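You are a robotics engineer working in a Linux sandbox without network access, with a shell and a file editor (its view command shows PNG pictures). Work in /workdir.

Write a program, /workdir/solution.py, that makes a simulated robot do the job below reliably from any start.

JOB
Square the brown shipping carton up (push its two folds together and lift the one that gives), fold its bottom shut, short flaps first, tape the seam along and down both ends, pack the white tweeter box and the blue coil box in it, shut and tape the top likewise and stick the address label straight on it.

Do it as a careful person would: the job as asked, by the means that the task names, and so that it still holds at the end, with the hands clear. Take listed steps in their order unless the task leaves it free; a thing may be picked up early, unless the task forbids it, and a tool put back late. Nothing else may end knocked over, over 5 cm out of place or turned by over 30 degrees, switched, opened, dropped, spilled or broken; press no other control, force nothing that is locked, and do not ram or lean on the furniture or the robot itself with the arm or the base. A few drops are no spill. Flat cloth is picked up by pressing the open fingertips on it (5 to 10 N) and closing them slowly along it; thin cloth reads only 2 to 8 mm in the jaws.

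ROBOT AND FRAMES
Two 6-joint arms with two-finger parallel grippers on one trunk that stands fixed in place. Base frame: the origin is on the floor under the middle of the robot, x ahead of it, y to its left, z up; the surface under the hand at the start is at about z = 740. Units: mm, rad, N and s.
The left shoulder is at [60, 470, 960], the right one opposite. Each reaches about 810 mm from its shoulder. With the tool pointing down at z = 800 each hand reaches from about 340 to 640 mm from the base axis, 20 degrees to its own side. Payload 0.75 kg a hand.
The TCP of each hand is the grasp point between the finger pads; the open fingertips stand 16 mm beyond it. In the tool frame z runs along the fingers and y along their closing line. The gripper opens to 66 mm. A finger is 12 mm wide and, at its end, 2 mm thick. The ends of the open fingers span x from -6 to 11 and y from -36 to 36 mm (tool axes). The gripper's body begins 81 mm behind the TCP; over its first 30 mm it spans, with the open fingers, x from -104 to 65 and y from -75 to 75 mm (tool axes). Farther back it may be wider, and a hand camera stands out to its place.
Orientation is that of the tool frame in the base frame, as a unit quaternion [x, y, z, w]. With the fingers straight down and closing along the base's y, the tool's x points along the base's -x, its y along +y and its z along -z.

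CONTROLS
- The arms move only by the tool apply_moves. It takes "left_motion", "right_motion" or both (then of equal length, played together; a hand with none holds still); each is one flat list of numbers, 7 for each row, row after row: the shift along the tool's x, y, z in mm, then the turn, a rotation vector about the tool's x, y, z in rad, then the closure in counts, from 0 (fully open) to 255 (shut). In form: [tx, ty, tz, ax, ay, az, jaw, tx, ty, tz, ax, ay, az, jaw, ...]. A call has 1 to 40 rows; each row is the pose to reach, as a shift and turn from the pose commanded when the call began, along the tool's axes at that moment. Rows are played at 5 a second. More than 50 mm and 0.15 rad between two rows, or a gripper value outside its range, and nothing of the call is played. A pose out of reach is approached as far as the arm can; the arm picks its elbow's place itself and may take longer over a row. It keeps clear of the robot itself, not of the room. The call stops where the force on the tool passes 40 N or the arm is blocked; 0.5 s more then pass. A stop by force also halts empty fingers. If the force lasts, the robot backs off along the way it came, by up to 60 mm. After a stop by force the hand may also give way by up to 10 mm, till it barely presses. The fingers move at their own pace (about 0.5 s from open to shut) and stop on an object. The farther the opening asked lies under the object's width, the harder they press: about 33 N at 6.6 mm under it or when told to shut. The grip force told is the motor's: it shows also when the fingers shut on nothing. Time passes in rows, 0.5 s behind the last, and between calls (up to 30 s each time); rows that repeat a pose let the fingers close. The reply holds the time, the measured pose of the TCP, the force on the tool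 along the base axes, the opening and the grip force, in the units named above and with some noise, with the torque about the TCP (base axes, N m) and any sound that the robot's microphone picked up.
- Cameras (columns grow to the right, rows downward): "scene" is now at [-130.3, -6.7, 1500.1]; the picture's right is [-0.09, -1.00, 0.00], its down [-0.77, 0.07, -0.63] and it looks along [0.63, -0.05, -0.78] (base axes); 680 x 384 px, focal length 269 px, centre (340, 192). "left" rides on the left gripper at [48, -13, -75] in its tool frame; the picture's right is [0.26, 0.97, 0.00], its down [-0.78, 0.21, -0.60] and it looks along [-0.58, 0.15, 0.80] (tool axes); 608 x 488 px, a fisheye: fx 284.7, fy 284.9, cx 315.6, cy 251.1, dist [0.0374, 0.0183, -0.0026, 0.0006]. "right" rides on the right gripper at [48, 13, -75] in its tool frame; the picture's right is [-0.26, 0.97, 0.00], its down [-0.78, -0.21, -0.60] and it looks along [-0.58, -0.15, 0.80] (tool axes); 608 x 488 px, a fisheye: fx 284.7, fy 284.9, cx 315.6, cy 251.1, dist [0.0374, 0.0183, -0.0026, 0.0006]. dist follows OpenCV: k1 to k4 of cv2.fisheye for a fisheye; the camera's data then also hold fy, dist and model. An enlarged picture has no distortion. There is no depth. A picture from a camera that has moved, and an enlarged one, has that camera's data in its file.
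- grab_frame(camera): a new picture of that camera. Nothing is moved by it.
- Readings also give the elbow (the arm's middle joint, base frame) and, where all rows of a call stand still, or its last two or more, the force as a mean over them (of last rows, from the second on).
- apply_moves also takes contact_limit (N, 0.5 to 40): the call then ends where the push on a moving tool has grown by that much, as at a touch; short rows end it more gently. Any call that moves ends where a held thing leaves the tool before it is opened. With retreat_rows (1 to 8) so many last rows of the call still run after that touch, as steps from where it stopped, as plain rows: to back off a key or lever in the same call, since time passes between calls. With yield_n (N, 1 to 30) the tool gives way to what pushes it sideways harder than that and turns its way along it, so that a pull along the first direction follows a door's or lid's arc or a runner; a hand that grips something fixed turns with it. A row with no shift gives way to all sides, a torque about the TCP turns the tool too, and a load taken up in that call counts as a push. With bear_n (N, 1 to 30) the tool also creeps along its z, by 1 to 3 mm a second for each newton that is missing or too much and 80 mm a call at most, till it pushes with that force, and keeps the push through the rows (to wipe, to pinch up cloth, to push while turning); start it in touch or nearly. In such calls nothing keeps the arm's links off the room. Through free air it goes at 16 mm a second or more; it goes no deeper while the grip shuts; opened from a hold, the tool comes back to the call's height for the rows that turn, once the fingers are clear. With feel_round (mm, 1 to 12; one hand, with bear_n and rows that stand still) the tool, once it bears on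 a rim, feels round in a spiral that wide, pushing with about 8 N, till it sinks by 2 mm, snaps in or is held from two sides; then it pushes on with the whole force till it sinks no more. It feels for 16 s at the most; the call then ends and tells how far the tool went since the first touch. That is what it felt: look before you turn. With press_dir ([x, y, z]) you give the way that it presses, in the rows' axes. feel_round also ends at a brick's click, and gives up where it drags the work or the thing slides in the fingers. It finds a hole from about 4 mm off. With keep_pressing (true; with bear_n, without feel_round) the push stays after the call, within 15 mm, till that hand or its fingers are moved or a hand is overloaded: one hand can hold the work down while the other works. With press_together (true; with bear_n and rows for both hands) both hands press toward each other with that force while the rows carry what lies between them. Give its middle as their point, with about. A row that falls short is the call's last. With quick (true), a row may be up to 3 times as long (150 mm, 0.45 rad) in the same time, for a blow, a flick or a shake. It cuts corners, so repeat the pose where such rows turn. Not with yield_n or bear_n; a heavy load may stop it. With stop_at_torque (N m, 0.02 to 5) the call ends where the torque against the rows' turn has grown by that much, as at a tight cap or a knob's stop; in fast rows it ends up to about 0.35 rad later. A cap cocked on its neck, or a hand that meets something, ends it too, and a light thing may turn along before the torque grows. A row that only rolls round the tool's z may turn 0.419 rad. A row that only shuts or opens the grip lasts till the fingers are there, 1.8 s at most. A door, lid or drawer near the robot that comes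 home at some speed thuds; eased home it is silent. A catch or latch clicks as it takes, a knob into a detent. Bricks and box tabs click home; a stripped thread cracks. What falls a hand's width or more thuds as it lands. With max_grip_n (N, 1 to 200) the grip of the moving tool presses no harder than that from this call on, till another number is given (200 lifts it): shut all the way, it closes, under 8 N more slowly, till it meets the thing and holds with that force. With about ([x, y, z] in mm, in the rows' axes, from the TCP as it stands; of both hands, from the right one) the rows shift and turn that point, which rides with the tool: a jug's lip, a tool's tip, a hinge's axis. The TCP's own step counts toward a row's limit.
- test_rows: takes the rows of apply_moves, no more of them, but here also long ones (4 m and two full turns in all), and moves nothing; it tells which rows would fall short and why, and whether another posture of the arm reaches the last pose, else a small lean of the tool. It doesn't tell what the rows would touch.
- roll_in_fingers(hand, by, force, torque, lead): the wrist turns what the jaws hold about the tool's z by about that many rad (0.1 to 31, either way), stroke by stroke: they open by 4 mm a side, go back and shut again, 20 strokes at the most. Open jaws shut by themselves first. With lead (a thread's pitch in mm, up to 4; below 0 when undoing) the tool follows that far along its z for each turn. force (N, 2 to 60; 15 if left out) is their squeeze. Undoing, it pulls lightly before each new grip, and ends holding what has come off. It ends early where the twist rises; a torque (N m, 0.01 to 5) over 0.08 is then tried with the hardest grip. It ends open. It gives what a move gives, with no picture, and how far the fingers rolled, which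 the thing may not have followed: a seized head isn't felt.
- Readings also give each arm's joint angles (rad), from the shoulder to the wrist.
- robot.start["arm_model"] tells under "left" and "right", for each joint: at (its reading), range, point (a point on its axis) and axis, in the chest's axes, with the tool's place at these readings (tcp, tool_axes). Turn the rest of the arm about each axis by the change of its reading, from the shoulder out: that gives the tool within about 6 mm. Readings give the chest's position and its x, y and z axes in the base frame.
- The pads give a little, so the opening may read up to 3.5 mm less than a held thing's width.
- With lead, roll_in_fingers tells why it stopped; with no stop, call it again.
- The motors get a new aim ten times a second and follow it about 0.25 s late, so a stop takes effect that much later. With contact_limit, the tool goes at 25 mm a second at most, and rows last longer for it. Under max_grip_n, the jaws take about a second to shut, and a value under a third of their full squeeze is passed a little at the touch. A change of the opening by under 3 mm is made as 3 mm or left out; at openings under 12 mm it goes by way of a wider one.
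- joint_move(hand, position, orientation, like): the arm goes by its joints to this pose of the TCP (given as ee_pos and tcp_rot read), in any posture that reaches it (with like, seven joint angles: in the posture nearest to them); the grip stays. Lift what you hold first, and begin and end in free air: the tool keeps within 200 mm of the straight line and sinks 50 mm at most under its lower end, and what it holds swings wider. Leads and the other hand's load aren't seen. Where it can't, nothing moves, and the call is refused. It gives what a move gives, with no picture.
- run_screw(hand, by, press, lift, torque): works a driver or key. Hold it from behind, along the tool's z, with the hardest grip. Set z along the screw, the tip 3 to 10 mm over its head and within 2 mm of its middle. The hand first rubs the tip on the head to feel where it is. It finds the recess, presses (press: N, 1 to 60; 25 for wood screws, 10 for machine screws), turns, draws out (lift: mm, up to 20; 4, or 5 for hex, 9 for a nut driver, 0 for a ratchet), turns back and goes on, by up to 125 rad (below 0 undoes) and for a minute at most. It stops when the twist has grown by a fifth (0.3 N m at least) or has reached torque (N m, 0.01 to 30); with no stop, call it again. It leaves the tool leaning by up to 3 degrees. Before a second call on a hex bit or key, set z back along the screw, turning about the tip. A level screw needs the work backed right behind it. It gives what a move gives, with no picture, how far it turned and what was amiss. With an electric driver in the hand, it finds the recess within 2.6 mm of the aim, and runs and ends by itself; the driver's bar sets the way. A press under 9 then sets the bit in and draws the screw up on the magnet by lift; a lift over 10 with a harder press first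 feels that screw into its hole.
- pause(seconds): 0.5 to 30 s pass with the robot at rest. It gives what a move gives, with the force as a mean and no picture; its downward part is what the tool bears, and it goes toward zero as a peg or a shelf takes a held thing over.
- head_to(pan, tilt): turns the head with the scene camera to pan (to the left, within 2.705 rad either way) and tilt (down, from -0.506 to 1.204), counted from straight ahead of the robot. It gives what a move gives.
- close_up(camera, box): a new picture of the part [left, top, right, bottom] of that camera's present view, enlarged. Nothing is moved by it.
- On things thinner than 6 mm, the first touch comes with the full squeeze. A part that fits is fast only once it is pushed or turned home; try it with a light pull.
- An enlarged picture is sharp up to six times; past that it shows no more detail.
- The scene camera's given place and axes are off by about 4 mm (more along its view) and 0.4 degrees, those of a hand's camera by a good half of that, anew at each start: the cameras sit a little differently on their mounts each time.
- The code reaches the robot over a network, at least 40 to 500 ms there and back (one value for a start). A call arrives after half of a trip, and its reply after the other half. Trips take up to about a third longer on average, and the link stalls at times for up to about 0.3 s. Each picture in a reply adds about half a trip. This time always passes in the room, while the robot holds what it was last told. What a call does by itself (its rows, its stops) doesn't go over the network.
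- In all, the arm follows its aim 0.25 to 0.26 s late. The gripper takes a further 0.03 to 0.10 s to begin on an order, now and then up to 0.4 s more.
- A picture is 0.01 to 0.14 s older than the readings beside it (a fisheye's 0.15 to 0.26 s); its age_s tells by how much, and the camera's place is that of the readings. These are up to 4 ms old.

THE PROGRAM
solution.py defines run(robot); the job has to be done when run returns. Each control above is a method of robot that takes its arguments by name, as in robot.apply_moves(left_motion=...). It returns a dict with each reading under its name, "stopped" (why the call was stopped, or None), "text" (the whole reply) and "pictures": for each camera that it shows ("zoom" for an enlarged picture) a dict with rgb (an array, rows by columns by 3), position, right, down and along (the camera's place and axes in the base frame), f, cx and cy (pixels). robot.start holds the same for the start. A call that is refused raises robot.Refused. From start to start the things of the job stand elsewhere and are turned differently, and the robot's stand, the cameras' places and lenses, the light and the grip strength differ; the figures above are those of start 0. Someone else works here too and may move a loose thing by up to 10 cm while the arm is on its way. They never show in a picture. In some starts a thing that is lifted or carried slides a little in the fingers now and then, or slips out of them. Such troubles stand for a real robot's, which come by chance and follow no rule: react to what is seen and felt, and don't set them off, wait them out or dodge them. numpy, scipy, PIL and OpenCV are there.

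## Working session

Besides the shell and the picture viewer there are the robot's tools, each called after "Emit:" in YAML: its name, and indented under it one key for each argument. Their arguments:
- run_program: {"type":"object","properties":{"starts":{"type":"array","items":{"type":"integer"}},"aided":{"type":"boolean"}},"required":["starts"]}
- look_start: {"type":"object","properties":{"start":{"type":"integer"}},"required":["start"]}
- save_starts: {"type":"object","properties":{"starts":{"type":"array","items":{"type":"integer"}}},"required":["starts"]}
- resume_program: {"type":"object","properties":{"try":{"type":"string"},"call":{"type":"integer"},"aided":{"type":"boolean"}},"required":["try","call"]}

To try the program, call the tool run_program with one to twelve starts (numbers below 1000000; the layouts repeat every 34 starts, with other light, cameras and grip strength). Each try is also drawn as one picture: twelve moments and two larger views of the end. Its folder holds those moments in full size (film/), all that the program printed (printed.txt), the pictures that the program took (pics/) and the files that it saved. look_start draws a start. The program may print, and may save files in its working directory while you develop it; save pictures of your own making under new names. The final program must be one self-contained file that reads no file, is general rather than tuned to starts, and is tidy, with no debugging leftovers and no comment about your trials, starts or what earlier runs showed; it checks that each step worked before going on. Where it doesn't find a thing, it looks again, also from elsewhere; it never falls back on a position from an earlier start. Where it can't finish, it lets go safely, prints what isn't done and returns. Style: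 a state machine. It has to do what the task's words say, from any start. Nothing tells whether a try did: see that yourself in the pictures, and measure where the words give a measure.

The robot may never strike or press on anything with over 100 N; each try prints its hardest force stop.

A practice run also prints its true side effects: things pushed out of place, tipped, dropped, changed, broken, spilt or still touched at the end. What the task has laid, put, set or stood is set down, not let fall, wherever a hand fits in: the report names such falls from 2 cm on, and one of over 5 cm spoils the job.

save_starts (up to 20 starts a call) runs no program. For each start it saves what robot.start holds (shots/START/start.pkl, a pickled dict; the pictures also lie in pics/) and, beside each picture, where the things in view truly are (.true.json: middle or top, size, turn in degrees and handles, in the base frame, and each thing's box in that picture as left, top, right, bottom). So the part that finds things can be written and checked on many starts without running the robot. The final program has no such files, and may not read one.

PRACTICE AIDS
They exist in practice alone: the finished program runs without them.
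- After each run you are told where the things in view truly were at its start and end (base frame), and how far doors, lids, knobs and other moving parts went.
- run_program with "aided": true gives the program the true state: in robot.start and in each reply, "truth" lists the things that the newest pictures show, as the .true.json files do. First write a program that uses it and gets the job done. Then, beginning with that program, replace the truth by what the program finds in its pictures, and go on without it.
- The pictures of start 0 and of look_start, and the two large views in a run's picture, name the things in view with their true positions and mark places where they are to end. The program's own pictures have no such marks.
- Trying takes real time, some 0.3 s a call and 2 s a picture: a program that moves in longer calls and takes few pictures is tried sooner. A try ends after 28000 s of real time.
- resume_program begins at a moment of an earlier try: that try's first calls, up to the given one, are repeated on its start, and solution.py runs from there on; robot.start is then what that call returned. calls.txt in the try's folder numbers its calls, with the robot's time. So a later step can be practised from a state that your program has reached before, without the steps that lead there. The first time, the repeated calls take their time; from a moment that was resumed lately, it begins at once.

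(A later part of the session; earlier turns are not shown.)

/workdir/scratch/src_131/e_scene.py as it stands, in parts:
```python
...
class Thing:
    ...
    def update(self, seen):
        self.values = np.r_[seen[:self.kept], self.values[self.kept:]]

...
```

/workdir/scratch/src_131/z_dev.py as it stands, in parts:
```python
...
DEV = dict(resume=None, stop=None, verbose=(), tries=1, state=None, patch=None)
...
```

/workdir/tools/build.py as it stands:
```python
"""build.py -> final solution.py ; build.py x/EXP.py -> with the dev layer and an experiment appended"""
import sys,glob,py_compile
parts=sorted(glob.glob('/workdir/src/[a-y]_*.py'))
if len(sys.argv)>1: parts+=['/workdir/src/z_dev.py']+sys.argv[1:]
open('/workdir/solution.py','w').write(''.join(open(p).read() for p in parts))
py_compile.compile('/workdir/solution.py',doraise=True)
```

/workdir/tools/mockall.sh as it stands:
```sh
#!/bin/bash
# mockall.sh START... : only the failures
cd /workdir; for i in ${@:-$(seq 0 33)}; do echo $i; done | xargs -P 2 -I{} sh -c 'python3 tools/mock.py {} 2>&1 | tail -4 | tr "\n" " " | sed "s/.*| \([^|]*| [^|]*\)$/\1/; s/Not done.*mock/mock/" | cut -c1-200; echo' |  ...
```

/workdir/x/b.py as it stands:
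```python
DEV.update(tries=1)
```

```bash
cd /workdir; cat src/h_job.py | sed -n 1,420p
```

```text
# ---------------------------------------------------------------- the job

STEPS = SQUARE, BOTTOM, PACK, TOP, STICK, TIDY = ('square the carton', 'shut the bottom', 'pack the boxes', 'shut the top',
                                                  'stick the label on straight', 'put the tray back')
CREASE_HEIGHTS = 9, 7.5, 10.5       # a fold gives only if it is pushed at the crease between its two layers
FOLD_ARC = (20, 22), (28, 16), (36, 12), (45, 9), (55, 7), (65, 5), (76, 4), (86, 3)      # its angle, and the push in mm
TRIES, STROKES = 8, 13
# After trouble a state begins anew, or these earlier ones do.
FALLBACK = {**dict.fromkeys(('push_open', 'take_fold', 'raise_fold', 'overbend', 'stand_up', 'fold_short', 'fold_long', 'lay_over'),
                            'find_carton'),
            **dict.fromkeys(('take_gun', 'tape', 'topple_gun', 'fetch_gun', 'shove_gun'), 'find_gun'), 'check_tape': 'hold_flaps',
            **dict.fromkeys(('take_label', 'lay_label'), 'find_label')}


def arrived(room_at, here, goal, strokes):
    """Whether the carton has room enough here; the more strokes it has taken, the less will do."""
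    return room_at(here) > (0 if strokes and apart(here, goal) < 15 else max(3 - strokes / 3, 0))


class Job:
    """The state machine. Each state does one step, checks it and returns the next state; after trouble the hands
    let go and the state begins anew, with a fresh look."""

    def __init__(self, robot):
        self.rig = Rig(robot)
        self.scene = Scene(self.rig)
        self.planner = Planner(self.scene)
        self.things, self.arms = self.scene.things, self.rig.arms
        self.on_flaps = True            # the carton stands on its top flaps while its bottom is shut
        self.halves = 0                 # how many halves of the seam are taped
        self.stroked = False            # tape has been laid, but not looked at
        self.attempt = 0                # how often the present state has been tried before
        self.packed = []
        self.tray_home = self.gun_home = self.held_gun = self.way_down = self.pinch = None
        self.done = set()

    def run(self, state):
        tries = collections.Counter()
        while state:
            step = state.__name__, self.on_flaps, self.halves, len(self.packed)
            self.attempt = tries[step]
            tries[step] += 1
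            if self.attempt == TRIES:
                break
            try:
                state = state()
            except Exception as trouble:        # whatever went wrong, the hands let go safely
                print(f'{state.__name__}: {trouble}')
                self.let_go()
                state = getattr(self, FALLBACK.get(state.__name__, state.__name__))
        with contextlib.suppress(Trouble):
            if TIDY not in self.done and self.tray_home is not None:
                self.tidy_up()
        with contextlib.suppress(Trouble):
            self.scene.park(*HANDS)
        left = [step for step in STEPS if step not in self.done]
        print(f'Not done: {", ".join(left)}.' if left else 'The job is done.')

    def let_go(self):
        """Sets down what the right hand holds; opens the fingers a little, draws the hands back and parks them."""
        right = self.arms[RIGHT]
        for attempt in range(5):
            with contextlib.suppress(Trouble):
                if right.holds and self.held_gun and attempt < 3:
                    self.rig.move({RIGHT: [right.pose._replace(gap=0) if attempt else drawn_back(right.pose)]})
                    self.lay_gun_down()
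                elif right.holds:
                    self.rig.advance(RIGHT, -Z, 240, step=5)
                    self.rig.grip(RIGHT, min(right.gap + 25, OPEN))
                    self.rig.shift(RIGHT, Z * 60)
        self.held_gun, self.scene.free_hands = None, HANDS
        things = [TABLE_TOP, *self.scene.solids()]
        near = {hand: arm.pose._replace(gap=min(arm.gap + 12, OPEN)) for hand, arm in self.arms.items()
                if clearance(hull(arm.pose), things) < 40}
        for poses in (near, {hand: drawn_back(pose) for hand, pose in near.items()}) if near else ():
            with contextlib.suppress(Trouble):
                self.rig.move({hand: [pose] for hand, pose in poses.items()}, max_grip_n=200)
        for hand in HANDS:
            with contextlib.suppress(Trouble):
                self.scene.park(hand)
                self.rig.take_over(hand)

    # ------------------------------------------------------------ what several states need

    @property
    def carton(self):
        return self.things[CARTON].values

    @property
    def unpacked(self):
        return [name for name in BOXES if name not in self.packed]

    def lying(self, values):
        return Thing(functools.partial(lying_carton, shut=BOTTOM in self.done), values, [10], 4)

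    def standing(self, values, on_flaps, short=0, long=0):
        return Thing(functools.partial(standing_carton, on_flaps=on_flaps), [*values[:3], short, short, long, long, 90], [8, 8, 8, 8, 5])

    def reach_for(self, name, planner):
        def plan_for(values):
            rating, plan = planner(values)
            check(rating > -1, f'the {name} is out of reach')
            return plan

        return self.scene.reach_for(name, plan_for)

    def locate_tray(self):
        """Finds the tray, and the boxes that it has taken along."""
        before = self.things[PARTS_TRAY].values
        values = self.scene.locate(PARTS_TRAY).values
        for name in self.unpacked:
            self.things[name].values = self.things[name].values + values - before
            self.scene.glance(name, SCENE, reach=30)
        return values

    def slide_tray(self, goal):
        """The left hand slides the tray, with what is in it, to the goal."""
        start = self.things[PARTS_TRAY].values
        if norm((goal - start)[:2]) < 12:
            return
        plan = self.reach_for(PARTS_TRAY, lambda values: self.planner.sliding(values, vec(*goal[:2], values[2])))
        self.rig.move(part(plan, 1, 2))
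        self.rig.settle(LEFT)
        self.rig.move(part(plan, 2, 3), step=6)
        left = self.arms[LEFT]
        if left.tip[1] < self.scene.left - 5:
            check(self.rig.advance(LEFT, -Z, 22, lag=2.5, step=2), 'the fingertips do not find the table')
        else:       # beyond the table's edge a push would tip the tray
            self.rig.shift(LEFT, Z * np.clip(TABLE + 5 - left.tip[2], -8, 0), step=3)
        for _ in range(3):
            if self.rig.grip(LEFT, 0, 15) < 11:
                break
            self.rig.shift(LEFT, Z * 2.5, plan[LEFT][2].gap)     # the outer finger may have caught on the table's edge
        check(2 < left.gap < 11, "the tray's rim was missed")
        self.rig.carry(LEFT, [shifted(plan[LEFT][3], Z * (left.aim.place - plan[LEFT][2].place)[2])], step=8)
        self.rig.grip(LEFT, 17)
        self.rig.move(part(plan, 4))
        self.things[PARTS_TRAY].values = vec(*goal[:2], start[2])
        for name in self.unpacked:
            self.things[name].values = self.things[name].values + at(goal - start, 0)
        self.scene.park(LEFT)
        check(norm((self.locate_tray() - goal)[:2]) < 15, 'the tray did not come along')

    def squeeze(self, plan):
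        """The left hand comes to its wall, and the right one presses the carton against it; gives the rest of the plan."""
        self.rig.move(part(plan, 1, 2))
        self.rig.settle(*HANDS)
        self.rig.move({LEFT: plan[LEFT][2:3]}, step=4)
        gone = self.rig.advance(RIGHT, unit(plan[RIGHT][2].place - plan[RIGHT][1].place), 44, lag=7, against=LEFT)
        check(gone, 'the fingertips do not meet the carton')
        tips = {hand: np.array([pose.place + pose.axes @ TIP for pose in poses]) for hand, poses in plan.items()}
        ways = [unit(right - left) * (gone - 14) for left, right in zip(tips[LEFT], tips[RIGHT])]
        return {LEFT: plan[LEFT][3:], RIGHT: [shifted(pose, -way) for pose, way in zip(plan[RIGHT], ways)][3:]}

    def bring(self, room_at, spots, what):
        """Unless there is room where the carton stands, slides and turns it, stroke by stroke, to a spot with room."""
        carrying, goal = functools.partial(self.planner.carrying, on_flaps=self.on_flaps), None
        for strokes in range(STROKES):
            if arrived(room_at, self.scene.locate(CARTON).values[:3], goal, strokes):
                return
            if goal is None:
                if self.planner.free(body(WORK_SPOTS[0]), CARTON, FEEDER) < 12:
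                    self.slide_tray(self.planner.tray_away(self.locate_tray()))
                goal = choose(spots, lambda spot: least(rating(spot) for rating in (self.planner.stands, room_at)), what)
            end = self.planner.stroke(self.carton[:3], goal, TURNING_SPOTS, body, carrying)
            plan = self.squeeze(self.reach_for(CARTON, lambda values: carrying(values[:3], end)))
            self.rig.move(part(plan, 0, -1), step=8, angle=0.07)
            self.things[CARTON].values[:3] = end
            self.rig.move(part(plan, -1), step=20)
        raise Trouble('the carton does not come to its spot')

    def bring_to_work(self):
        self.bring(functools.partial(self.planner.work_room, on_flaps=self.on_flaps), WORK_SPOTS, 'fold and tape the carton')

    def check_shut(self, hand):
        """The long flaps are shut if the fingertips that press on them are at the height of the walls."""
        height = self.arms[hand].tip[2] - wall_middle(self.on_flaps) - LONG_HINGE
        check(-8 < height < 10, 'the long flaps do not lie shut')

    # ------------------------------------------------------------ states: squaring up

    def survey(self):
        for hand in HANDS:
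            self.rig.take_over(hand)
        self.things.clear()
        self.scene.park(*HANDS)
        self.rig.turn_head(-0.35, 0.85)
        self.scene.survey()
        self.scene.calibrate()
        self.tray_home, self.gun_home = (self.scene.locate(name).values.copy() for name in (PARTS_TRAY, TAPE_GUN))
        return self.make_room

    def make_room(self):
        self.slide_tray(self.planner.tray_away(self.locate_tray()))
        return self.lay_out

    def lay_out(self):
        """Slides the flat carton to where both hands reach its folds."""
        goal = None
        for strokes in range(STROKES):
            if arrived(self.planner.flat_room, self.scene.locate(CARTON).values, goal, strokes):
                return self.push_open
            rating, goal = self.planner.flat_spot(self.carton)
            check(rating > 0, 'there is no room to square the carton')
            end = self.planner.stroke(self.carton, goal, FLAT_SPOTS, flat_carton, self.planner.dragging)
            plan = self.reach_for(CARTON, lambda values: self.planner.dragging(values, end))
            self.rig.move(part(plan, 1, 2))
            depths = {hand: self.rig.advance(hand, -Z, 36, lag=8 if hand == LEFT else 5.5) for hand in plan}
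            check(all(depths.values()), 'the fingertips do not meet the carton')
            plan = offset(plan, {hand: Z * (10 - depth) for hand, depth in depths.items()})
            self.rig.move(part(plan, 2, -1), step=8)
            self.things[CARTON].values = end
            self.rig.move(part(plan, -1), step=20)
        raise Trouble('the flat carton does not come to its spot')

    def flank(self, plan):
        """Takes the hands down beside the folds, the left one to the table."""
        self.rig.move(part(plan, 1, 2))
        self.rig.settle(*HANDS)
        check(self.rig.advance(LEFT, -Z, 21, lag=2.5), 'the left fingertips do not find the table')

    def push_open(self):
        """Pushes the folds together, and lifts the right one as it gives."""
        self.flank(self.reach_for(CARTON, lambda values: self.planner.squaring(opened(values, 0))))
        frame, left, right = Frame(opened(self.carton, 0)), self.arms[LEFT], self.arms[RIGHT]
        check(self.rig.advance(RIGHT, -Z, 21, lag=2.5), 'the right fingertip does not find the table')
        level = right.tip[2] + CREASE_HEIGHTS[self.attempt % len(CREASE_HEIGHTS)]
        self.rig.shift(RIGHT, Z * (level - right.aim.place[2] - (right.aim.axes @ TIP)[2]))
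        self.rig.settle(RIGHT)
        check(self.rig.advance(RIGHT, -frame.u, 60, lag=14, stall=0.3, level=level), 'the folds were missed')
        fold = (left.aim.place + left.aim.axes @ TIP - frame.middle) @ frame.u
        self.things[CARTON] = self.lying([*frame(fold + LENGTH / 2 + 2)[:2], frame.yaw, 28])
        span, lift = norm(right.tip - left.tip), [shifted(right.aim, Z * up - frame.u * push) for up, push in ((0, 0), (24, 0), (27, 7))]
        self.rig.move({RIGHT: lift[1:]}, step=4)
        self.rig.move({RIGHT: [on_arc(Frame(self.carton), shear, push) for shear, push in FOLD_ARC[:2]]}, step=10)
        if norm(right.tip - left.tip) > span - 3:
            self.rig.move({RIGHT: [*lift[1::-1], shifted(lift[0], frame.u * 25)]}, step=8)
            raise Trouble('the fold does not give')
        return self.raise_fold

    def take_fold(self):
        """Takes up the carton again where it has sprung back, part of the way or all of it."""
        if self.carton[3] < 12:
            self.things[CARTON] = Thing(flat_carton, vec(*Frame(self.carton)(WIDTH / 2)[:2], self.carton[2]))
            return self.lay_out
        self.flank(self.reach_for(CARTON, self.planner.squaring))
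        self.rig.move({RIGHT: [on_arc(Frame(self.carton), self.carton[3], push, -5) for push in (-8, 12)]}, step=4)
        return self.raise_fold

    def raise_fold(self):
        frame = Frame(self.carton)
        self.rig.move({RIGHT: [on_arc(frame, shear, push) for shear, push in FOLD_ARC if shear >= min(self.carton[3] + 5, 86)]}, step=10)
        self.carton[3] = 86
        check(self.scene.glance(CARTON, SCENE, reach=30) and self.carton[3] > 70, 'the carton has not risen')
        return self.overbend

    def overbend(self):
        """Bends the creases well past square, and holds them there, so that they spring back to square."""
        frame, right = Frame(self.carton), self.arms[RIGHT]
        check(self.rig.advance(RIGHT, -Z, 30, lag=4, step=2), 'the finger does not meet the carton')
        pressed, found = (pose.place - on_arc(frame, self.carton[3], 0).place for pose in (right.aim, right.pose))
        self.rig.shift(LEFT, Z * 8 - frame.u * 10)
        self.scene.park(LEFT)
        self.rig.move({RIGHT: [shifted(on_arc(frame, shear, 0), pressed) for shear in range(90, 111, 5)]}, step=10)
        # The crease would close on the outer fingertip, so the inner one takes over.
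        self.rig.move({RIGHT: [shifted(on_wall(frame, shear, tilt=tilt), found) for shear, tilt in ((114, 0), (120, -8), (130, -8))]}, step=8)
        self.rig.advance(RIGHT, -Z, 20, lag=2.5, step=2)
        self.rig.wait(90)
        self.rig.move({RIGHT: [shifted(on_wall(frame, shear, up), found) for shear, up in ((128, 0), (115, 0), (100, 2), (90, 70))]}, step=10)
        self.carton[3] = 90
        check(self.scene.glance(CARTON, SCENE) and abs(self.carton[3] - 90) < 8, 'the carton is not square')
        self.done.add(SQUARE)
        return self.stand_up

    def find_carton(self):
        """Looks how the carton has come to rest, and goes on from there."""
        self.scene.park(*HANDS)
        place, upended = self.carton[:3], BOTTOM not in self.done
        if SQUARE not in self.done:
            cases = [(self.lying([*place, shear]), self.take_fold) for shear in (5, 30, 55, 85)]
        elif upended or PACK in self.done:
            cases = [(self.standing(place, upended), self.fold_short), (self.lying([*place, 90]), self.stand_up),
                     *((self.standing(place, upended, 90, long), self.fold_long) for long in (0, SPRUNG))]
        else:
            cases = [(self.standing(place, False), self.pack), (self.lying([*place, 90]), self.stand_up),
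                     (self.standing(place, True, 90, 90), self.lay_over)]
        state = cases[self.scene.seek(CARTON, *(thing for thing, _ in cases), reach=200, turns=48)][1]
        self.on_flaps = upended or state == self.lay_over
        return state

    def stand_up(self):
        """Takes the lying carton by its upper long flap, and stands it with that end up."""
        goal = self.planner.standing_spot(self.carton, self.on_flaps)
        plan = self.reach_for(CARTON, lambda values: self.planner.raising(values, goal, self.on_flaps))
        self.rig.move(part(plan, 1, 2))
        self.rig.settle(RIGHT)
        self.rig.move(part(plan, 2, 3))
        self.rig.move(part(plan, 3, 4), step=5, rest=5, max_grip_n=200)
        check(0.8 < self.arms[RIGHT].gap < 12, 'the flap was missed')
        self.things[CARTON] = self.standing(goal, self.on_flaps)
        self.rig.carry(RIGHT, plan[RIGHT][4:7], step=10, angle=0.07)
        self.rig.advance(RIGHT, -Z, 70, step=4)
        self.rig.grip(RIGHT, 30)
        self.rig.shift(RIGHT, Z * 75)
        self.scene.park(RIGHT)
        check(self.scene.glance(CARTON, SCENE), 'the carton does not stand')
        return self.fold_short if self.on_flaps else self.pack

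    # ------------------------------------------------------------ states: shutting an end

    def fold_short(self):
        self.bring_to_work()
        plan = self.reach_for(CARTON, lambda values: self.planner.short_flaps(values, self.on_flaps))
        self.rig.move(part(plan, 1, 2), max_grip_n=200)
        self.rig.settle(*HANDS)
        self.rig.move(part(plan, 2, -5), step=8)
        for k in (-5, -4, -3):
            with contextlib.suppress(Stopped):
                self.rig.move(part(plan, k, k + 1), rest=4)
        self.rig.move(part(plan, -3), step=15)
        self.carton[3:5] = 90
        return self.fold_long

    def fold_long(self):
        plan = self.reach_for(CARTON, lambda values: self.planner.long_flaps(values, self.on_flaps))
        self.rig.move(part(plan, 1, 2))
        self.rig.settle(*HANDS)
        self.rig.move(part(plan, 2), step=6)
        for hand in HANDS:
            self.rig.advance(hand, -Z, 30, lag=2.5)
            self.check_shut(hand)
        clear = wall_middle(self.on_flaps) + LONG_HINGE + 78
        self.rig.move({hand: [raised(hand, arm.aim, clear, 0)] for hand, arm in self.arms.items()})
        return self.hold_flaps

    def hold_flaps(self):
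        """Brings the half of the seam that is not taped to the right, and holds the flaps down with the left hand."""
        self.carton[5:7] = 90 if self.halves else SPRUNG
        self.scene.park(RIGHT)
        self.bring_to_work()
        self.scene.park(RIGHT)
        plan = self.reach_for(CARTON, lambda values: (0, {LEFT: [hold_pose(values, self.on_flaps, up) for up in (75, 15)]}))
        self.rig.settle(LEFT)
        self.rig.move(part(plan, 1), step=8)
        self.rig.advance(LEFT, -Z, 51, lag=9)
        self.check_shut(LEFT)
        self.carton[5:7] = 90
        return self.take_gun

    def take_gun(self):
        self.scene.free_hands = [RIGHT]
        plan = self.reach_for(TAPE_GUN, self.planner.arming)
        check(self.scene.glance(CARTON, SCENE, reach=30), 'the carton is not where it was held')
        if apart(self.things[TAPE_GUN].values, self.gun_home) > 50:
            self.gun_home = self.things[TAPE_GUN].values[:3]
        self.raise_gun(plan, gun_plan(self.gun_home))
        return self.tape

    def grip_handle(self, plan):
        self.rig.move({RIGHT: [shifted(plan[RIGHT][1], Z * 15)]}, step=7)
        self.rig.settle(RIGHT)
        self.rig.move(part(plan, 1, 2), step=5)
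        check(15 < self.rig.grip(RIGHT, 0) < 30, "the tape gun's handle was missed")

    def raise_gun(self, plan, way_down):
        self.grip_handle(plan)
        del self.things[TAPE_GUN]
        self.held_gun, self.way_down = IN_LINE, way_down[RIGHT][::-1]
        self.rig.carry(RIGHT, plan[RIGHT][2:], step=15, angle=0.08, rest=4)

    def lay_gun_down(self):
        *arc, down, above = self.way_down
        self.rig.carry(RIGHT, [*arc, down._replace(gap=0)], step=15, angle=0.08)
        self.rig.grip(RIGHT, OPEN)
        self.things[TAPE_GUN], self.held_gun = Thing(resting_gun, self.gun_home), None
        self.rig.move({RIGHT: [above]})

    def tape(self):
        """Tapes from the middle of the seam to its right end, and down that end."""
        for stretch in ROLLER_WAY:
            check(self.arms[RIGHT].holds, 'the tape gun is not in the hand')
            seen = self.scene.measure(RIGHT, self.held_gun, gun)
            if stretch is ROLL:     # pressed on the seam the gun gives, as it should; only its sideways drift is made up for
                axle = self.held_gun.axes[:, 2]
                seen = shifted(self.held_gun, axle * (axle @ (seen.place - self.held_gun.place)))
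            self.held_gun = seen
            self.rig.move(roller_plan(self.carton, self.on_flaps, seen, stretch, range(0, 13, 3)), step=8, angle=0.06, rest=4)
        self.stroked = True
        self.lay_gun_down()
        self.rig.move({LEFT: [hold_pose(self.carton, self.on_flaps, 70)]})
        self.scene.free_hands = HANDS
        return self.check_tape

    def find_gun(self):
        """Looks how the gun has come to rest, in case it has slipped from the hand."""
        self.scene.park(*HANDS)
        self.scene.seek(TAPE_GUN, *(Thing(resting_gun, [*self.gun_home, *rest], [4, 8]) for rest in GUN_RESTS), reach=330)
        values = self.things[TAPE_GUN].values
        values[2] = wrap(values[2])
        if values[4]:
            return self.topple_gun
        if values[3] or apart(values, self.gun_home) > 40:
            return self.fetch_gun
        return self.check_tape if self.stroked else self.hold_flaps

    def topple_gun(self):
        plan = self.reach_for(TAPE_GUN, self.planner.toppling)
        self.rig.move(part(plan, 1, 2))
        self.rig.settle(RIGHT)
        self.rig.move(part(plan, 2), step=8)
        return self.find_gun

    def fetch_gun(self):
        """Takes the gun up and lays it on its plate: in its place, or turned if the wrist cannot do it in one go."""
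        lying = self.things[TAPE_GUN].values

        def ways(roll, swing):
            return self.planner.fetching(lying, roll), self.planner.fetching(self.gun_home + Z * swing, roll + lying[3])
```

```bash
cd /workdir; sed -n 420,570p src/h_job.py; cat src/z_dev.py
```

```text
            return self.planner.fetching(lying, roll), self.planner.fetching(self.gun_home + Z * swing, roll + lying[3])

        options = [(roll, swing) for swing in (0, 45, -45, 90, -90) for roll in (lying[3], lying[3] + 180)]
        room_left, (roll, swing) = best(options, lambda option: min(rating for rating, _ in ways(*option)), 2)
        if room_left < 0:
            return self.shove_gun
        way_down = ways(roll, swing)[1][1]
        self.raise_gun(self.reach_for(TAPE_GUN, lambda values: self.planner.fetching(values, roll)), way_down)
        self.scene.travel(RIGHT, self.way_down[0])
        self.lay_gun_down()
        return self.find_gun

    def shove_gun(self):
        plan = self.reach_for(TAPE_GUN, lambda values: self.planner.shoving(values, self.gun_home))
        self.grip_handle(plan)
        self.rig.move(part(plan, 2, -1), step=8, rest=7)
        self.rig.move(part(plan, -1))
        return self.find_gun

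    def check_tape(self):
        self.stroked = False
        frame = Frame(self.scene.locate(CARTON).values)
        top = wall_middle(self.on_flaps) - TABLE + LONG_HINGE
        self.scene.travel(RIGHT, view_pose(self.carton, self.on_flaps), rest=6)
        picture = self.rig.look(RIGHT)
        check(taped(picture, [frame(along, 0, top) for along in range(0, 101, 10)], frame.v), 'the seam is not taped')
        check(taped(picture, [frame(LENGTH / 2 + CARD, 0, top - down) for down in range(15, 41, 5)], frame.v),
              'the tape does not run down the end')
        self.halves += 1
        if self.halves == 1:
            self.carton[2] -= 180
            return self.hold_flaps
        self.halves = 0
        self.done.add(BOTTOM if self.on_flaps else TOP)
        return self.lay_over if self.on_flaps else self.take_label

    def lay_over(self):
        self.bring(lambda carton: self.planner.lying_spot(carton)[0] * 2, WORK_SPOTS, 'lay the carton over')
        lying = self.planner.lying_spot(self.carton[:3])[1]
        plan = self.squeeze(self.reach_for(CARTON, lambda values: self.planner.tipping(values, lying)))
        self.rig.move(plan, step=8, angle=0.06)
        for hand in HANDS:      # a fingertip that has dug into the card comes free as the fingers open
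            self.rig.grip(hand, OPEN)
        self.on_flaps = False
        self.things[CARTON] = self.lying(lying)
        self.scene.park(*HANDS)
        check(self.scene.glance(CARTON, SCENE), 'the carton does not lie on its side')
        return self.stand_up

    # ------------------------------------------------------------ states: packing and labelling

    def pack(self):
        name = self.unpacked[0]
        floor = TABLE + 4 + sum(BOXES[other][2] for other in self.packed)
        self.scene.locate(CARTON)
        self.slide_tray(self.planner.tray_near(self.locate_tray(), self.carton))
        plan = self.reach_for(name, lambda values: self.planner.packing(name, values, self.carton, floor))
        self.rig.move({RIGHT: [shifted(plan[RIGHT][1], Z * 32)]})
        self.rig.settle(RIGHT)
        self.rig.move(part(plan, 1, 2), step=6)
        check(abs(self.rig.grip(RIGHT, 0, 10) - BOXES[name][0]) < 5, f'the {name} box was missed')
        self.rig.carry(RIGHT, plan[RIGHT][2:6], step=15)
        check(abs(self.arms[RIGHT].gap - BOXES[name][0]) < 5, f'the {name} box has slipped')
        self.rig.move(part(plan, 6), step=3)
        self.rig.grip(RIGHT, OPEN)
        self.rig.move({RIGHT: [plan[RIGHT][4]._replace(gap=OPEN)]})
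        self.packed.append(name)
        del self.things[name]
        if self.unpacked:
            return self.pack
        self.done.add(PACK)
        return self.fold_short

    def take_label(self):
        self.scene.park(*HANDS)
        self.things[CARTON] = Thing(shut_carton, self.carton[:3])
        feeder = self.scene.locate(FEEDER).values
        pinches = collections.deque(self.planner.pinches(feeder))
        pinches.rotate(-self.attempt)
        labelling = functools.partial(self.planner.labelling, feeder=feeder, pinches=pinches)
        self.bring(lambda carton: labelling(carton)[0], LABEL_SPOTS, 'stick the label on')
        self.pinch = labelling(self.carton)[1]
        plan = self.reach_for(FEEDER, lambda values: self.planner.peeling(values, *self.pinch, *self.things[CARTON].solids))
        self.rig.move(part(plan, 1, 2))
        self.rig.settle(LEFT)
        self.rig.move(part(plan, 2, 3), step=4)
        self.rig.grip(LEFT, 0)
        self.rig.move(part(plan, 4), step=5)
        return self.lay_label

    def lay_label(self):
        """The left hand lays the label down as the cameras guide it; the right one holds it while the left lets go."""
        held, roll = pinched(*self.pinch), self.pinch[1]
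        spot = label_spot(self.carton)
        self.scene.travel(LEFT, self.planner.laying(spot, held, roll)[1][LEFT][0], skeleton(label(*held[:2])))
        self.scene.travel(RIGHT, view_pose(spot, False))
        check(self.scene.glance(CARTON, SCENE, RIGHT), 'the carton is not in its place')
        spot = label_spot(self.carton)
        for _ in range(2):
            self.rig.settle(LEFT)
            held = self.scene.measure(LEFT, held, label)
            plan = self.planner.laying(spot, held, roll)[1]
            self.rig.move(part(plan, 0, 1), rest=4)
        self.rig.move(part(plan, 1, 6), step=4)
        self.scene.travel(RIGHT, dab_pose(spot, 20, 70))
        self.dab(spot, 20)
        self.rig.move(part(plan, 6), step=4)
        self.scene.park(LEFT)
        self.rig.shift(RIGHT, Z * 50)
        self.things[STUCK_LABEL] = Thing(stuck_label, spot)
        return self.press_label

    def find_label(self):
        """Looks whether the label is still on the feeder, or on the carton by now; else it should be in the hand."""
        self.scene.park(*HANDS)
        if self.scene.glance(FEEDER, SCENE) or not self.pinch:
            return self.take_label
        self.things[STUCK_LABEL] = Thing(stuck_label, label_spot(self.scene.locate(CARTON).values))
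        if self.scene.glance(STUCK_LABEL, SCENE, reach=40):
            return self.press_label
        del self.things[STUCK_LABEL]
        return self.lay_label

    def press_label(self):
        self.scene.park(RIGHT)
        check(self.scene.glance(STUCK_LABEL, SCENE, reach=40), 'the label is not on the carton')
        spot = self.things[STUCK_LABEL].values
        self.scene.travel(RIGHT, dab_pose(spot, 48, 50))
        for along in (48, -15, -48):
            self.dab(spot, along)
            self.rig.shift(RIGHT, Z * 30)
        self.scene.park(RIGHT)
        self.scene.locate(CARTON)
        check(self.scene.glance(STUCK_LABEL, SCENE, reach=40), 'the label is not on the carton')
        if abs(self.things[STUCK_LABEL].yaw - self.carton[2]) < 5:
            self.done.add(STICK)
        return self.tidy_up

    def dab(self, spot, along):
        self.rig.move({RIGHT: [dab_pose(spot, along, 25), dab_pose(spot, along, 8)]})
        self.rig.advance(RIGHT, -Z, 24, lag=3)

    def tidy_up(self):
        self.scene.park(RIGHT)
        self.slide_tray(self.tray_home)
        self.done.add(TIDY)


def run(robot):
    job = Job(robot)
    job.run(job.survey)


# ---------------------------------------------------------------- development layer
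import pickle, time, io, types, os
np.set_printoptions(precision=0, suppress=True, linewidth=200)
TRUTH = {}
DEV = dict(resume=None, stop=None, verbose=(), tries=1, state=None, patch=None)
G = globals(); lying_gun = resting_gun
def slim(p): return {**p, 'maps': {}}
def F(v): return ','.join('%.0f' % x for x in np.ravel(v))
LOG = []
def log(*a):
    line = ' '.join(str(x) for x in a); LOG.append(line)
    open('log.txt', 'a').write(line + '\n')
_call = Rig.call
def _counted(self, control, **kw):
    r = _call(self, control, **kw)
    self.calls = getattr(self, 'calls', 0) + 1
    if 'out of reach' in r.get('text', ''): log('  TEXT', self.calls, [l for l in r['text'].split('\n') if 'out of reach' in l])
    self.last = {k: v for k, v in r.items() if k.endswith('force') or k == 'clock'}
    if r.get('truth'):
        for t in r['truth']: TRUTH[t['name'].replace('brown shipping carton', 'C').strip()] = t
    return r
Rig.call = _counted
class _P(pickle.Pickler):
    def persistent_id(s, o):
        if o is s.robot: return 'ROBOT'
        if isinstance(o, (type, types.FunctionType)) and G.get(getattr(o, '__name__', '')) is o: return o.__name__
class _U(pickle.Unpickler):
    def persistent_load(s, k): return s.robot if k == 'ROBOT' else G[k]
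def save(job, name):
    if job.rig.view: job.rig.view = slim(job.rig.view)
    with open(name, 'wb') as f: p = _P(f); p.robot = job.rig.robot; p.dump(job)
def load(robot, name):
    with open(name, 'rb') as f: u = _U(f); u.robot = robot; return u.load()
def truth_line():
    T = TRUTH; s = ' '.join('%s%s=%.0f' % (k.split()[1][0], k.split()[2][0], t['now']) for k, t in sorted(T.items()) if 'now' in t and k[0] == 'C' and abs(t['now']) > 1.5)
    if 'C' in T: s += ' C %s y%.0f t%.0f' % (F(T['C']['centre']), T['C']['yaw'], T['C']['tilt'])
    if 'C inside' in T: s += ' I %s' % F(T['C inside']['top'])
    return s
_move = Rig.move
def peek(rig):
    TRUTH.clear(); c = JOB[0].things[CARTON]; rig.look(SCENE, c.corners + Z * 20); log('     T', rig.calls, truth_line())
JOB = []
def _logged_move(self, plan, *a, **k):
    n = len(next(iter(plan.values())))
    if JOB[0].entering in DEV.get('trace', ()) and n > 1 and not a and type(self.robot).__name__ != 'Mock':
        for i in range(n): _logged_move(self, part(plan, i, i + 1), **k); peek(self)
        return
    try: _move(self, plan, *a, **k)
    except Trouble as e: log('  !', self.calls, str(e)[:110]); raise
    finally:
        if not getattr(self, 'quiet', 0):
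            log('  m', self.calls, *['%s %s lag %s g%.0f F%s' % (h[0], F(self.arms[h].pose.place + self.arms[h].pose.axes @ TIP), F(self.arms[h].lag), self.arms[h].gap, F(self.last.get(h + '_ft_force', 0))) for h in plan])
Rig.move = _logged_move
_advance = Rig.advance
def _logged_advance(self, hand, *a, **k):
    self.quiet = 1
    try: r = _advance(self, hand, *a, **k)
    finally: self.quiet = 0
    log('  adv', self.calls, r, *['%s %s lag %s F%s' % (h[0], F(self.arms[h].pose.place + self.arms[h].pose.axes @ TIP), F(self.arms[h].lag), F(self.last.get(h + '_ft_force', 0))) for h in (hand, k.get('against')) if h])
    return r
Rig.advance = _logged_advance
_match = Scene.match
def _logged_match(self, thing, pictures, *a):
    f = _match(self, thing, pictures, *a); name = [k for k, t in self.things.items() if t is thing]
    log('  see', self.rig.calls, name[0][:6] if name else '', F(f.values), '%.2f/%d' % (f.share, f.count), truth_line() if name == [CARTON] else ''); TRUTH.clear()
    save_fit(self, thing, pictures, f)
    return f
def save_fit(self, thing, pictures, f):
    with open('fit%d.pkl' % self.rig.calls, 'wb') as o:
        p = _P(o); p.robot = self.rig.robot; p.dump((thing, [{**slim(q), 'rgb': cv2.imencode('.png', q['rgb'])[1]} for q in pictures], self.in_front(thing), f))
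Scene.match = _logged_match
_measure = Scene.measure
def _logged_measure(self, hand, held, solids_at):
    G['fit'] = (lambda *a, **k: FITS.append((a, _fit(*a, **k))) or FITS[-1][1])
    try: held = _measure(self, hand, held, solids_at); return held
    finally:
        G['fit'] = _fit; aim, h = self.rig.arms[hand].aim, held; A = aim.axes @ h.axes; r = aim.place + aim.axes @ h.place; (a, f) = FITS.pop()
        s = '  %s %d %.2f/%d in %s at %s lean %.0f side %.0f' % (solids_at.__name__, self.rig.calls, f.share, f.count, F(h.place), F(r), np.degrees(np.arccos(-A[2, 0])), np.degrees(np.arcsin(A[2, 2 if hand == RIGHT else 1])))
        g = TRUTH.get('red tape gun') if hand == RIGHT else None
        if g: s += ' err %s' % F(r + A @ vec(-141.5, 50.5, 0) - g['centre'])
        if hand == LEFT: g = TRUTH.get('address label', {}); s += ' az %.1f T %s %s %s' % (wrap(azimuth(A[:, 1]), 180), g.get('centre'), g.get('yaw'), g.get('tilt'))
        log(s); solids, pics = a[0](f.values)
        with open('held%d.pkl' % self.rig.calls, 'wb') as o:
            p = _P(o); p.robot = self.rig.robot; p.dump((solids, [{**slim(q), 'rgb': cv2.imencode('.png', q['rgb'])[1]} for q in pics], a[3], f))
_fit, FITS = fit, []
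Scene.measure = _logged_measure
class Halt(BaseException): pass
_let_go = Job.let_go
def _counted_let_go(self):
    import sys, traceback
    if not isinstance(sys.exc_info()[1], Trouble): print('BUG', traceback.format_exc()[-600:])
    _let_go(self); DEV['tries'] -= 1
    if DEV['tries'] <= 0: raise Halt
Job.let_go = _counted_let_go
def _wrap(name):
    f = getattr(Job, name)
    @functools.wraps(f)
    def state(self):
        self.entered = getattr(self, 'entered', 0) + 1
        key = '%s%s' % (name, '' if self.on_flaps else '2'); n = self.rig.calls = getattr(self.rig, 'calls', 0)
        self.entering = name; save(self, 'm%d.pkl' % n)
        log('STATE', key, n, 't=%.0f' % getattr(self.rig, 'last', {}).get('clock', 0)); print(key, n, end=' | ')
        if DEV['stop'] and key in DEV['stop'] and self.entered > self.first: raise Halt
        return f(self)
    setattr(Job, name, state)
def states():
    import re
    return [k for k in 'survey make_room lay_out push_open take_fold raise_fold find_carton overbend stand_up fold_short fold_long hold_flaps take_gun tape check_tape lay_over pack take_label lay_label press_label tidy_up find_label find_gun topple_gun fetch_gun shove_gun'.split() + DEV.get('more', []) if hasattr(Job, k)]
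def mock_up(robot):
    V, edges = pickle.load(open('/workdir/scratch/layouts.pkl', 'rb'))[robot.number]
    M = {CARTON: flat_carton, PARTS_TRAY: tray, 'white': functools.partial(box, 'white'), 'blue': functools.partial(box, 'blue'), TAPE_GUN: resting_gun, FEEDER: feeder}
    def survey(self): self.things.update({k: Thing(m, V[k]) for k, m in M.items()}); self.front, self.left, self.back = edges
    def soft(ok, what):
        if not ok and any(w in what for w in ('no room', 'reach', 'cannot follow', 'free way', 'come to its')): raise Trouble(what)
    Scene.survey = survey; Scene.calibrate = lambda s: None; Scene.glance = lambda s, *a, **k: True; G['check'] = soft
    def adv(self, hand, way, distance, *a, **k):
        d = 22 if k.get('against') or k.get('level') else min(14, distance) if distance < 60 else 40
        self.shift(hand, way * d); return d
    Rig.advance = adv; Scene.measure = lambda s, hand, held, m: held; G['save'] = lambda *a: None
    for k, v in DEV.get('mock', {}).items(): setattr(Job, k, v)
_wrapped = []
def run(robot):
    open('log.txt', 'w')
    if not _wrapped: _wrapped.extend(_wrap(k) for k in states())
    if (type(robot).__name__ == 'Mock'): mock_up(robot)
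    if DEV.get('marks') and not (type(robot).__name__ == 'Mock'):
        def miss(m):
            j = load(robot, '/workdir/runs/' + m + '.pkl')
            return sum(norm(j.arms[h].reading[0] - robot.start[h + '_ee_pos']) for h in HANDS)
        m = min(DEV['marks'], key=miss); DEV.update(resume=m, **DEV['marks'][m]); print(m, 'miss %.1f' % miss(m))
    if DEV['resume'] and not (type(robot).__name__ == 'Mock'):
        job = load(robot, '/workdir/runs/' + DEV['resume'] + '.pkl'); job.entered -= 1
        for arm in job.arms.values():
            arm.read(robot.start)
            if not hasattr(arm, 'play'): arm.play, arm.trim = vec((0.12, 1.1, 0.38, 0.1, 0.2, 0.18), (0, -0.5, -0.1, 0, -0.1, 0)), np.zeros((2, 6))
        if not hasattr(job.rig, 'casts'): job.rig.casts = {c: colour_cast({'rgb': cv2.imread('/workdir/runs/%s/pics/000_%s.png' % (DEV['resume'].split('/')[0], c))[:, :, ::-1].copy()}) for c in (SCENE, *HANDS)}
        if not hasattr(job, 'stroked'):
            job.stroked, job.way_down = False, None
            for k, t in job.things.items():
                t.kept = 4 if getattr(t.model, 'func', 0) is lying_carton else 3
                if getattr(t.model, 'func', 0) is standing_carton: t.values, t.spread = np.delete(t.values, 3), np.delete(t.spread, 3)
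                if t.model is shut_carton: t.values, t.spread = t.values[:3], t.spread[:3]
            if job.gun_home is None: job.gun_home = job.things[TAPE_GUN].values.copy()
            if job.held_gun: job.way_down = gun_plan(job.gun_home)[RIGHT][::-1]
        for t in job.things.values():
            if getattr(t.model, 'func', 0) is standing_carton and len(t.values) == 7: t.values, t.spread = np.r_[t.values, 90], np.r_[t.spread, 5]
        state = getattr(job, DEV['state'] or job.entering)
    else: job = Job(robot); state = job.survey
    JOB[:] = [job]
    job.first = getattr(job, 'entered', 0) + 1
    if DEV['patch']: DEV['patch'](job)
    try: job.run(state)
    except Halt: pass
    print('calls', job.rig.calls)
```

```bash
cd /workdir; cat src/g_planner.py
```

```text
# ---------------------------------------------------------------- choosing spots and postures

IN_LINE = Pose(vec(4, -37, 242), np.stack([Z, Y, -X], 1))     # the roller and the gun's axes, in the tool's axes
# The stretches of the roller's way. Each station: its place along the seam, its height over it, and the gun's lean.
ROLLER_WAY = (OVER, DOWN, SET_ON, ROLL, AT_END, LEG) = (
    [(80, 60, 35), (-20, 45, 25)], [(-20, 30, 22)], [(-20, -3, 22), (8, -3, 22)],
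    [(20, -3, 22), (124, -3, 22), (132, 25, 45), (145, 0, 80)], [(138, -13, 80)],
    [(105, -13, 80), (105, -32, 80), (105, 25, 80), (150, 25, 62), (235, 10, 35)])


def grid(*ranges):
    return [vec(*values) for values in itertools.product(*ranges)]


def nearest(spots, values):
    return sorted(spots, key=lambda spot: apart(spot, values))


FLAP_PINCHES = [(0, 50), (12, 50), (24, 50), (33, 45)]
PRESS_POINTS = grid((-155, -80, 0, 80, 155), (-95, 0, 95))
FLAT_SPOTS = grid(range(350, 480, 20), range(-400, -230, 30), [0])
WORK_SPOTS = nearest(grid(range(312, 400, 12), range(-220, -130, 10), (-85, -92, -99)), vec(345, -185, -92))
LABEL_SPOTS = nearest(grid(range(315, 380, 15), range(-240, -150, 20), (-100, -90, -80, -70)), WORK_SPOTS[0])
TURNING_SPOTS = grid((335, 360, 385), (-190, -220, -250), [0])


def body(carton):
    """The standing carton as one solid."""
    return placed(carton, TABLE, [((0, 0, 90), block(LENGTH + 2 * CARD, WIDTH + 2 * CARD, 180), None)])


class Planner:
    """Chooses where the work is done and how the hands are held. Ratings count degrees, or steps of 2 mm."""

    def __init__(self, scene):
        self.scene = scene
        self.turned = True      # the carton's last stroke did not only shift it

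    def spare(self, plan, *but):
        """The least room along a plan: for the joints, and between the hands and all but the named things."""
        return min(ease(plan), clearance(swept(plan), self.scene.obstacles(*but)) / 2)

    def free(self, solids, *but):
        """The room between these solids and the robot, or all but the named things."""
        others, points = self.scene.obstacles(*but), skeleton(solids)
        return min(clearance(points, [*others, ROBOT_BODY]), clearance(skeleton(others), solids)) / 2

    def suit(self, planner, options, *but):
        """The plan in which each hand has the option that suits it; with its rating."""
        plans = [planner(*option) for option in options]
        rated = {hand: best((plan[hand] for plan in plans), lambda poses: self.spare({hand: poses}, *but)) for hand in plans[0]}
        return min(rating for rating, _ in rated.values()), {hand: poses for hand, (_, poses) in rated.items()}

    def sliding(self, start, goal):
        options = itertools.product((15, 22), (90, -90))
        return self.suit(functools.partial(rim_plan, start, goal), options, PARTS_TRAY, *BOXES)

    def dragging(self, start, goal):
        """The right hand slides the flat carton; to turn it, both hands press on it as far apart as they can."""
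        def pressing(hand, points):
            options = itertools.product(points, (-60, -85) if hand == LEFT else (80,), (35, 43), (90, -90))
            plans = (drag_plan(hand, start, goal, *option) for option in options)
            return best(plans, lambda plan: self.spare(plan, CARTON), 5)

        if abs(goal[2] - start[2]) < 5:
            return pressing(RIGHT, [vec(0, 0)])
        frames = [Frame(start + (goal - start) * share) for share in (0, 0.33, 0.66, 1)]
        points = [point for point in PRESS_POINTS if min(frame(*point)[0] for frame in frames) > max(self.scene.front + 15, 255)]
        near = min(points, key=lambda point: max(norm(frame(*point) - SHOULDER[LEFT]) for frame in frames), default=vec(0, 0))
        left = pressing(LEFT, [near, near * (1.09, 1)])
        if left[0] < 0:
            return left
        right = pressing(RIGHT, sorted((point for point in points if 170 < norm(point - near) < 320), key=lambda point: -norm(point - near)))
        return min(left[0], right[0]), {**left[1], **(right[1] or {})}

    def squaring(self, lying):
        return self.suit(functools.partial(square_plan, lying), itertools.product((0, 20, 35), (41, 35)), CARTON)

    def raising(self, lying, goal, on_flaps):
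        return self.suit(functools.partial(raise_plan, lying, goal, on_flaps), FLAP_PINCHES, CARTON)

    def short_flaps(self, carton, on_flaps):
        return self.suit(functools.partial(short_flap_plan, carton, on_flaps), [(28,), (35,)], CARTON)

    def long_flaps(self, carton, on_flaps):
        return self.suit(functools.partial(long_flap_plan, carton, on_flaps), [()], CARTON)

    def carrying(self, start, goal, on_flaps):
        options = itertools.product((33, 44), (0, 30), (0, 180))
        return self.suit(functools.partial(carry_plan, start, goal, 120 if on_flaps else 85), options, CARTON)

    def tipping(self, carton, lying):
        options = itertools.product((33, 38), (45, 30, 15, 5), (90, -90))
        return self.suit(functools.partial(tip_plan, carton, lying), options, CARTON)

    def arming(self, values):
        return self.suit(functools.partial(gun_plan, values), [()], TAPE_GUN)

    def fetching(self, values, roll):
        """The way to take up the gun wherever it lies."""
        return self.suit(functools.partial(gun_plan, values, roll), [(None,), (110,), (180,), (250,), (320,), (30,)], TAPE_GUN)

    def shoving(self, values, home):
        """The way to slide the gun toward its place, as far as it goes."""
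        start, (tape, _, plate, *_) = values[:3], resting_gun(values)
        grips = [grip for grip in itertools.product((0, 20, -20), (0, 20, 35, -35), (0, -15, -25, 25, 45), (0, 180))
                 if clearance(skeleton([tape, plate]), gripper(shove_plan(start, start, *grip)[RIGHT][1])) > 3]

        def plan(share):
            way = vec(*(home - start)[:2], wrap(home[2] - start[2])) * share
            passed = min(self.free(resting_gun([*start + way * gone, *values[3:]]), TAPE_GUN) for gone in (0.5, 1))
            rating, shove = self.suit(functools.partial(shove_plan, start, start + way), grips, TAPE_GUN)
            return min(rating + 1.5, passed + 5), shove

        return best(map(plan, (1, 0.6, 0.3)), lambda rated: rated[0], 2)[1]

    def toppling(self, values):
        """The way to tip the upright gun over: onto its plate, if it can be taken up from there."""
        frame, solids = Frame(values), resting_gun(values)

        def plan(side):
            fall, edge = turn(frame.u, 90 * side), at(solids[0].place, TABLE) - frame.v * side * 24
            tape, handle, *rest = (solid._replace(place=edge + fall @ (solid.place - edge), axes=fall @ solid.axes) for solid in solids)
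            fetch = max(self.fetching(at(handle.place, azimuth(handle.axes[:, 0])), roll)[0] for roll in (0, 180))
            options = [(0, 35), (35, 40), (-35, 40), (0, 20), (70, 35), (-70, 35), (0, 0), (180, 0)]
            rating, push = self.suit(functools.partial(topple_plan, edge, -frame.v * side), options, TAPE_GUN)
            landing = min(self.free([tape, handle, *rest], TAPE_GUN) + 10, (tape.place[0] - self.scene.front) / 2)
            return min(rating, landing, max(fetch, 0.5)), push

        return best(map(plan, (1, -1)), lambda rated: rated[0], 4)[1]

    def packing(self, name, values, carton, floor):
        options = itertools.product((20, 15), (90, -90))
        return self.suit(functools.partial(pack_plan, name, values, carton, floor), options, CARTON, PARTS_TRAY, *BOXES)

    def peeling(self, values, swing, roll, *solids):
        """The way to take the label, clear of these solids in place of the carton."""
        def rating(plan):
            return min(self.spare(plan, FEEDER, CARTON), clearance(swept(plan), [ROBOT_BODY, *solids]) / 2)

        return best((peel_plan(values, swing, roll, tilt) for tilt in (55, 47, 40)), rating)

    def stands(self, carton):
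        """The room for the standing carton; it may overhang the table a little."""
        return min(self.free(body(carton), CARTON), (carton[0] - self.scene.front - 35) / 2)

    def tray_room(self, start, goal):
        def ratings():
            yield min(self.scene.left - 36 - goal[1], skeleton(tray(goal))[:, 0].min() - self.scene.front + 45) / 2
            for share in (1, 0.66, 0.33):
                yield self.free(tray(start + (goal - start) * share), PARTS_TRAY, *BOXES) * 2
            yield self.sliding(start, goal)[0]

        return least(ratings())

    def tray_away(self, start):
        """The spot farthest to the left that the tray can be slid to."""
        far = 15 - skeleton(tray(start))[:, 1].min()
        spots = [start + vec(x, y, 0) for y in np.arange(far, 20, -12) for x in (0, -20)]
        rating, spot = best(spots, lambda goal: self.tray_room(start, goal), 6)
        return spot if rating > 0 else start

    def pinch_room(self, lying):
        return best(FLAP_PINCHES, lambda pinch: ease(part(raise_plan(lying, lying, True, *pinch), 0, 4)))[0]

    def flat_room(self, flat):
        """The room to square the flat carton at this spot, and to take it up from there. The left arm is a firm stop
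        only along its reach."""
        def ratings():
            yield 31 - abs(flat[2] - azimuth(Frame(flat)(-FLAT_LENGTH / 2) - SHOULDER[LEFT]))
            yield (flat[0] - self.scene.front - 70) / 2
            yield self.free(flat_carton(flat), CARTON)
            bent = lying_carton(opened(flat, 134))      # if need be its flaps, which give, may brush a thing on the last stretch
            yield max(self.free(bent, CARTON), self.free(bent[::3] + lying_carton(opened(flat, 98)), CARTON) / 2.5)
            yield self.pinch_room(opened(flat, 90))
            yield self.squaring(opened(flat, 0))[0]

        return least(ratings())

    def flat_spot(self, flat):
        """Where the flat carton is squared; with that spot's rating."""
        return best(nearest(grid(range(330, 480, 20), range(-420, -260, 20), (-88, -80, -72, -64, flat[2])), flat), self.flat_room)

    def work_room(self, carton, on_flaps):
        """The room to fold and tape the carton at this spot."""
        def ratings():
            yield 30 - abs(carton[2] + 90)
            yield self.stands(carton)
            yield self.long_flaps(carton, on_flaps)[0]
            yield self.short_flaps(carton, on_flaps)[0]
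            for pivot in (turn(Y, -2), turn(Y, 13)):
                yield ease(roller_plan(carton, on_flaps, Pose(pivot @ IN_LINE.place, pivot @ IN_LINE.axes), sum(ROLLER_WAY, [])))

        return least(ratings())

    def standing_spot(self, lying, on_flaps):
        """Where the lying carton is stood: at the next work's spot, or as near to that as the hand carries it."""
        wanted = vec(max(345, self.scene.front + 60), -290, -90)
        if on_flaps:
            wanted = choose(WORK_SPOTS, lambda spot: self.work_room(spot, True), 'fold and tape the carton')
        spots = [wanted] + nearest(grid(range(325, 400, 20), range(-290, -170, 20), [-90]), wanted)
        return choose(spots, lambda spot: least((self.stands(spot), self.raising(lying, spot, on_flaps)[0])), 'stand the carton up', 3)

    def stroke(self, start, goal, spots, model, planner):
        """Where the carton's next move ends: at the goal, else turned as far as can be, at a spot to go on from."""
        def ratings(begin, end):
            yield (end[0] - self.scene.front - 35) / 2
            for share in (1, 0.75, 0.5, 0.25):
                yield self.free(model(begin + (end - begin) * share), CARTON) * 2 + leeway
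            yield planner(begin, end)[0]

        def rating(end):
            rated = least(ratings(start, end))
            if rated < 0 or end is goal:
                return rated + 2 * (rated > 0)
            onward = goal if abs(goal[2] - end[2]) < 1 else end + Z * np.clip(goal[2] - end[2], -30, 30)
            return min(rated, max(least(ratings(end - Z * way * 3, onward)), 0.1)) / (1 if self.turned or end[2] != start[2] else 100)

        turning, leeway = abs(goal[2] - start[2]), max(0, 6 - self.free(model(start), CARTON) * 2)
        way = np.sign(goal[2] - start[2])
        ends = [at(spot, start[2] + way * angle) for angle in (*np.arange(min(turning, 100), 0, -10), 0) for spot in nearest(spots, goal)]
        chosen = choose([goal] * int(turning < 95) + [end for end in ends if apart(end, start) > 20], rating, 'move the carton', 3)
        self.turned = chosen[2] != start[2]
        return chosen

    def lying_spot(self, carton):
        """Where the carton is laid over, to be taken up by its other end; with that spot's rating."""
        def ratings(lying):
            yield (lying[0] - self.scene.front - 105) / 2
            yield self.free(lying_carton(lying, True), CARTON)
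            yield self.pinch_room(lying)
            yield self.tipping(carton, lying)[0]

        spots = nearest(grid(range(360, 460, 20), range(-240, -150, 20), (-90, -100)), carton + X * 60)
        return best((np.r_[spot, 90] for spot in spots[:25]), lambda spot: least(ratings(spot)), 4)

    def laying(self, spot, held, roll):
        return best((lay_plan(spot, held, roll, tilt) for tilt in (49, 54, 43)), ease, 2)

    def labelling(self, carton, feeder, pinches):
        """The pinch with room to take the label beside the carton and to lay it on, even if it turns in the fingers;
        with its rating."""
        def ratings(swing, roll):
            yield self.peeling(feeder, swing, roll, *shut_carton(carton))[0] - 2
            for slip in (-4, 4, -13, 13):
                rating = self.laying(label_spot(carton), pinched(swing + slip, roll), roll)[0] + 3
                yield rating if abs(slip) < 5 else max(rating, 0.5)

        return best(pinches, lambda pinch: least(ratings(*pinch)), 4)

    def pinches(self, feeder):
        """The straightest ways, as swing and roll, to take the label."""
        pinches = itertools.product((0, -10, 10, -20, -30), (90, -90))
        return list(itertools.islice((pinch for pinch in pinches if self.peeling(feeder, *pinch)[0] > 3), 4))

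    def tray_near(self, start, carton):
        """The nearest spot for the tray at which the right hand can take the boxes that are left."""
        def ratings(goal):
            for name in set(BOXES) & set(self.scene.things):
                rating, plan = self.packing(name, self.scene.things[name].values + goal - start, carton, TABLE)
                yield min(rating, clearance(swept(part(plan, 0, 4)), body(carton)) / 2)
            if goal is not start:
                yield self.tray_room(start, goal)

        spots = nearest([start + vec(x, y, 0) for y in range(-240, 100, 15) for x in (0, -20, -40)], start)
        return choose([start, *spots], lambda goal: least(ratings(goal)) + 3 * (goal is start), 'take the boxes', 5)
```

```bash
cd /workdir; cat > x/t1.py <<'E'
DEV.update(resume='135_start229/m507', tries=3, stop=['fold_short2'])
E
python3 tools/build.py x/b.py && tools/mockall.sh 0 25; grep -n "STATE" runs/135_start229/log.txt | tail -12; ls runs/135_start229/m*.pkl | tail -20; python3 tools/build.py x/t1.py
```

```text
ok25(369) ok0(368) 
402:STATE find_carton2 597 t=1357
409:STATE fold_short2 604 t=0
423:STATE find_carton2 625 t=1402
430:STATE fold_short2 632 t=0
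444:STATE find_carton2 653 t=1447
451:STATE fold_short2 660 t=0
465:STATE find_carton2 682 t=1493
472:STATE fold_short2 689 t=0
486:STATE find_carton2 711 t=1539
493:STATE fold_short2 718 t=0
507:STATE find_carton2 739 t=1584
514:STATE tidy_up2 746 t=0
runs/135_start229/m491.pkl
runs/135_start229/m507.pkl
runs/135_start229/m535.pkl
runs/135_start229/m542.pkl
runs/135_start229/m566.pkl
runs/135_start229/m573.pkl
runs/135_start229/m597.pkl
runs/135_start229/m604.pkl
runs/135_start229/m61.pkl
runs/135_start229/m625.pkl
runs/135_start229/m632.pkl
runs/135_start229/m653.pkl
runs/135_start229/m660.pkl
runs/135_start229/m682.pkl
runs/135_start229/m689.pkl
runs/135_start229/m711.pkl
runs/135_start229/m718.pkl
runs/135_start229/m739.pkl
runs/135_start229/m746.pkl
runs/135_start229/m88.pkl
```

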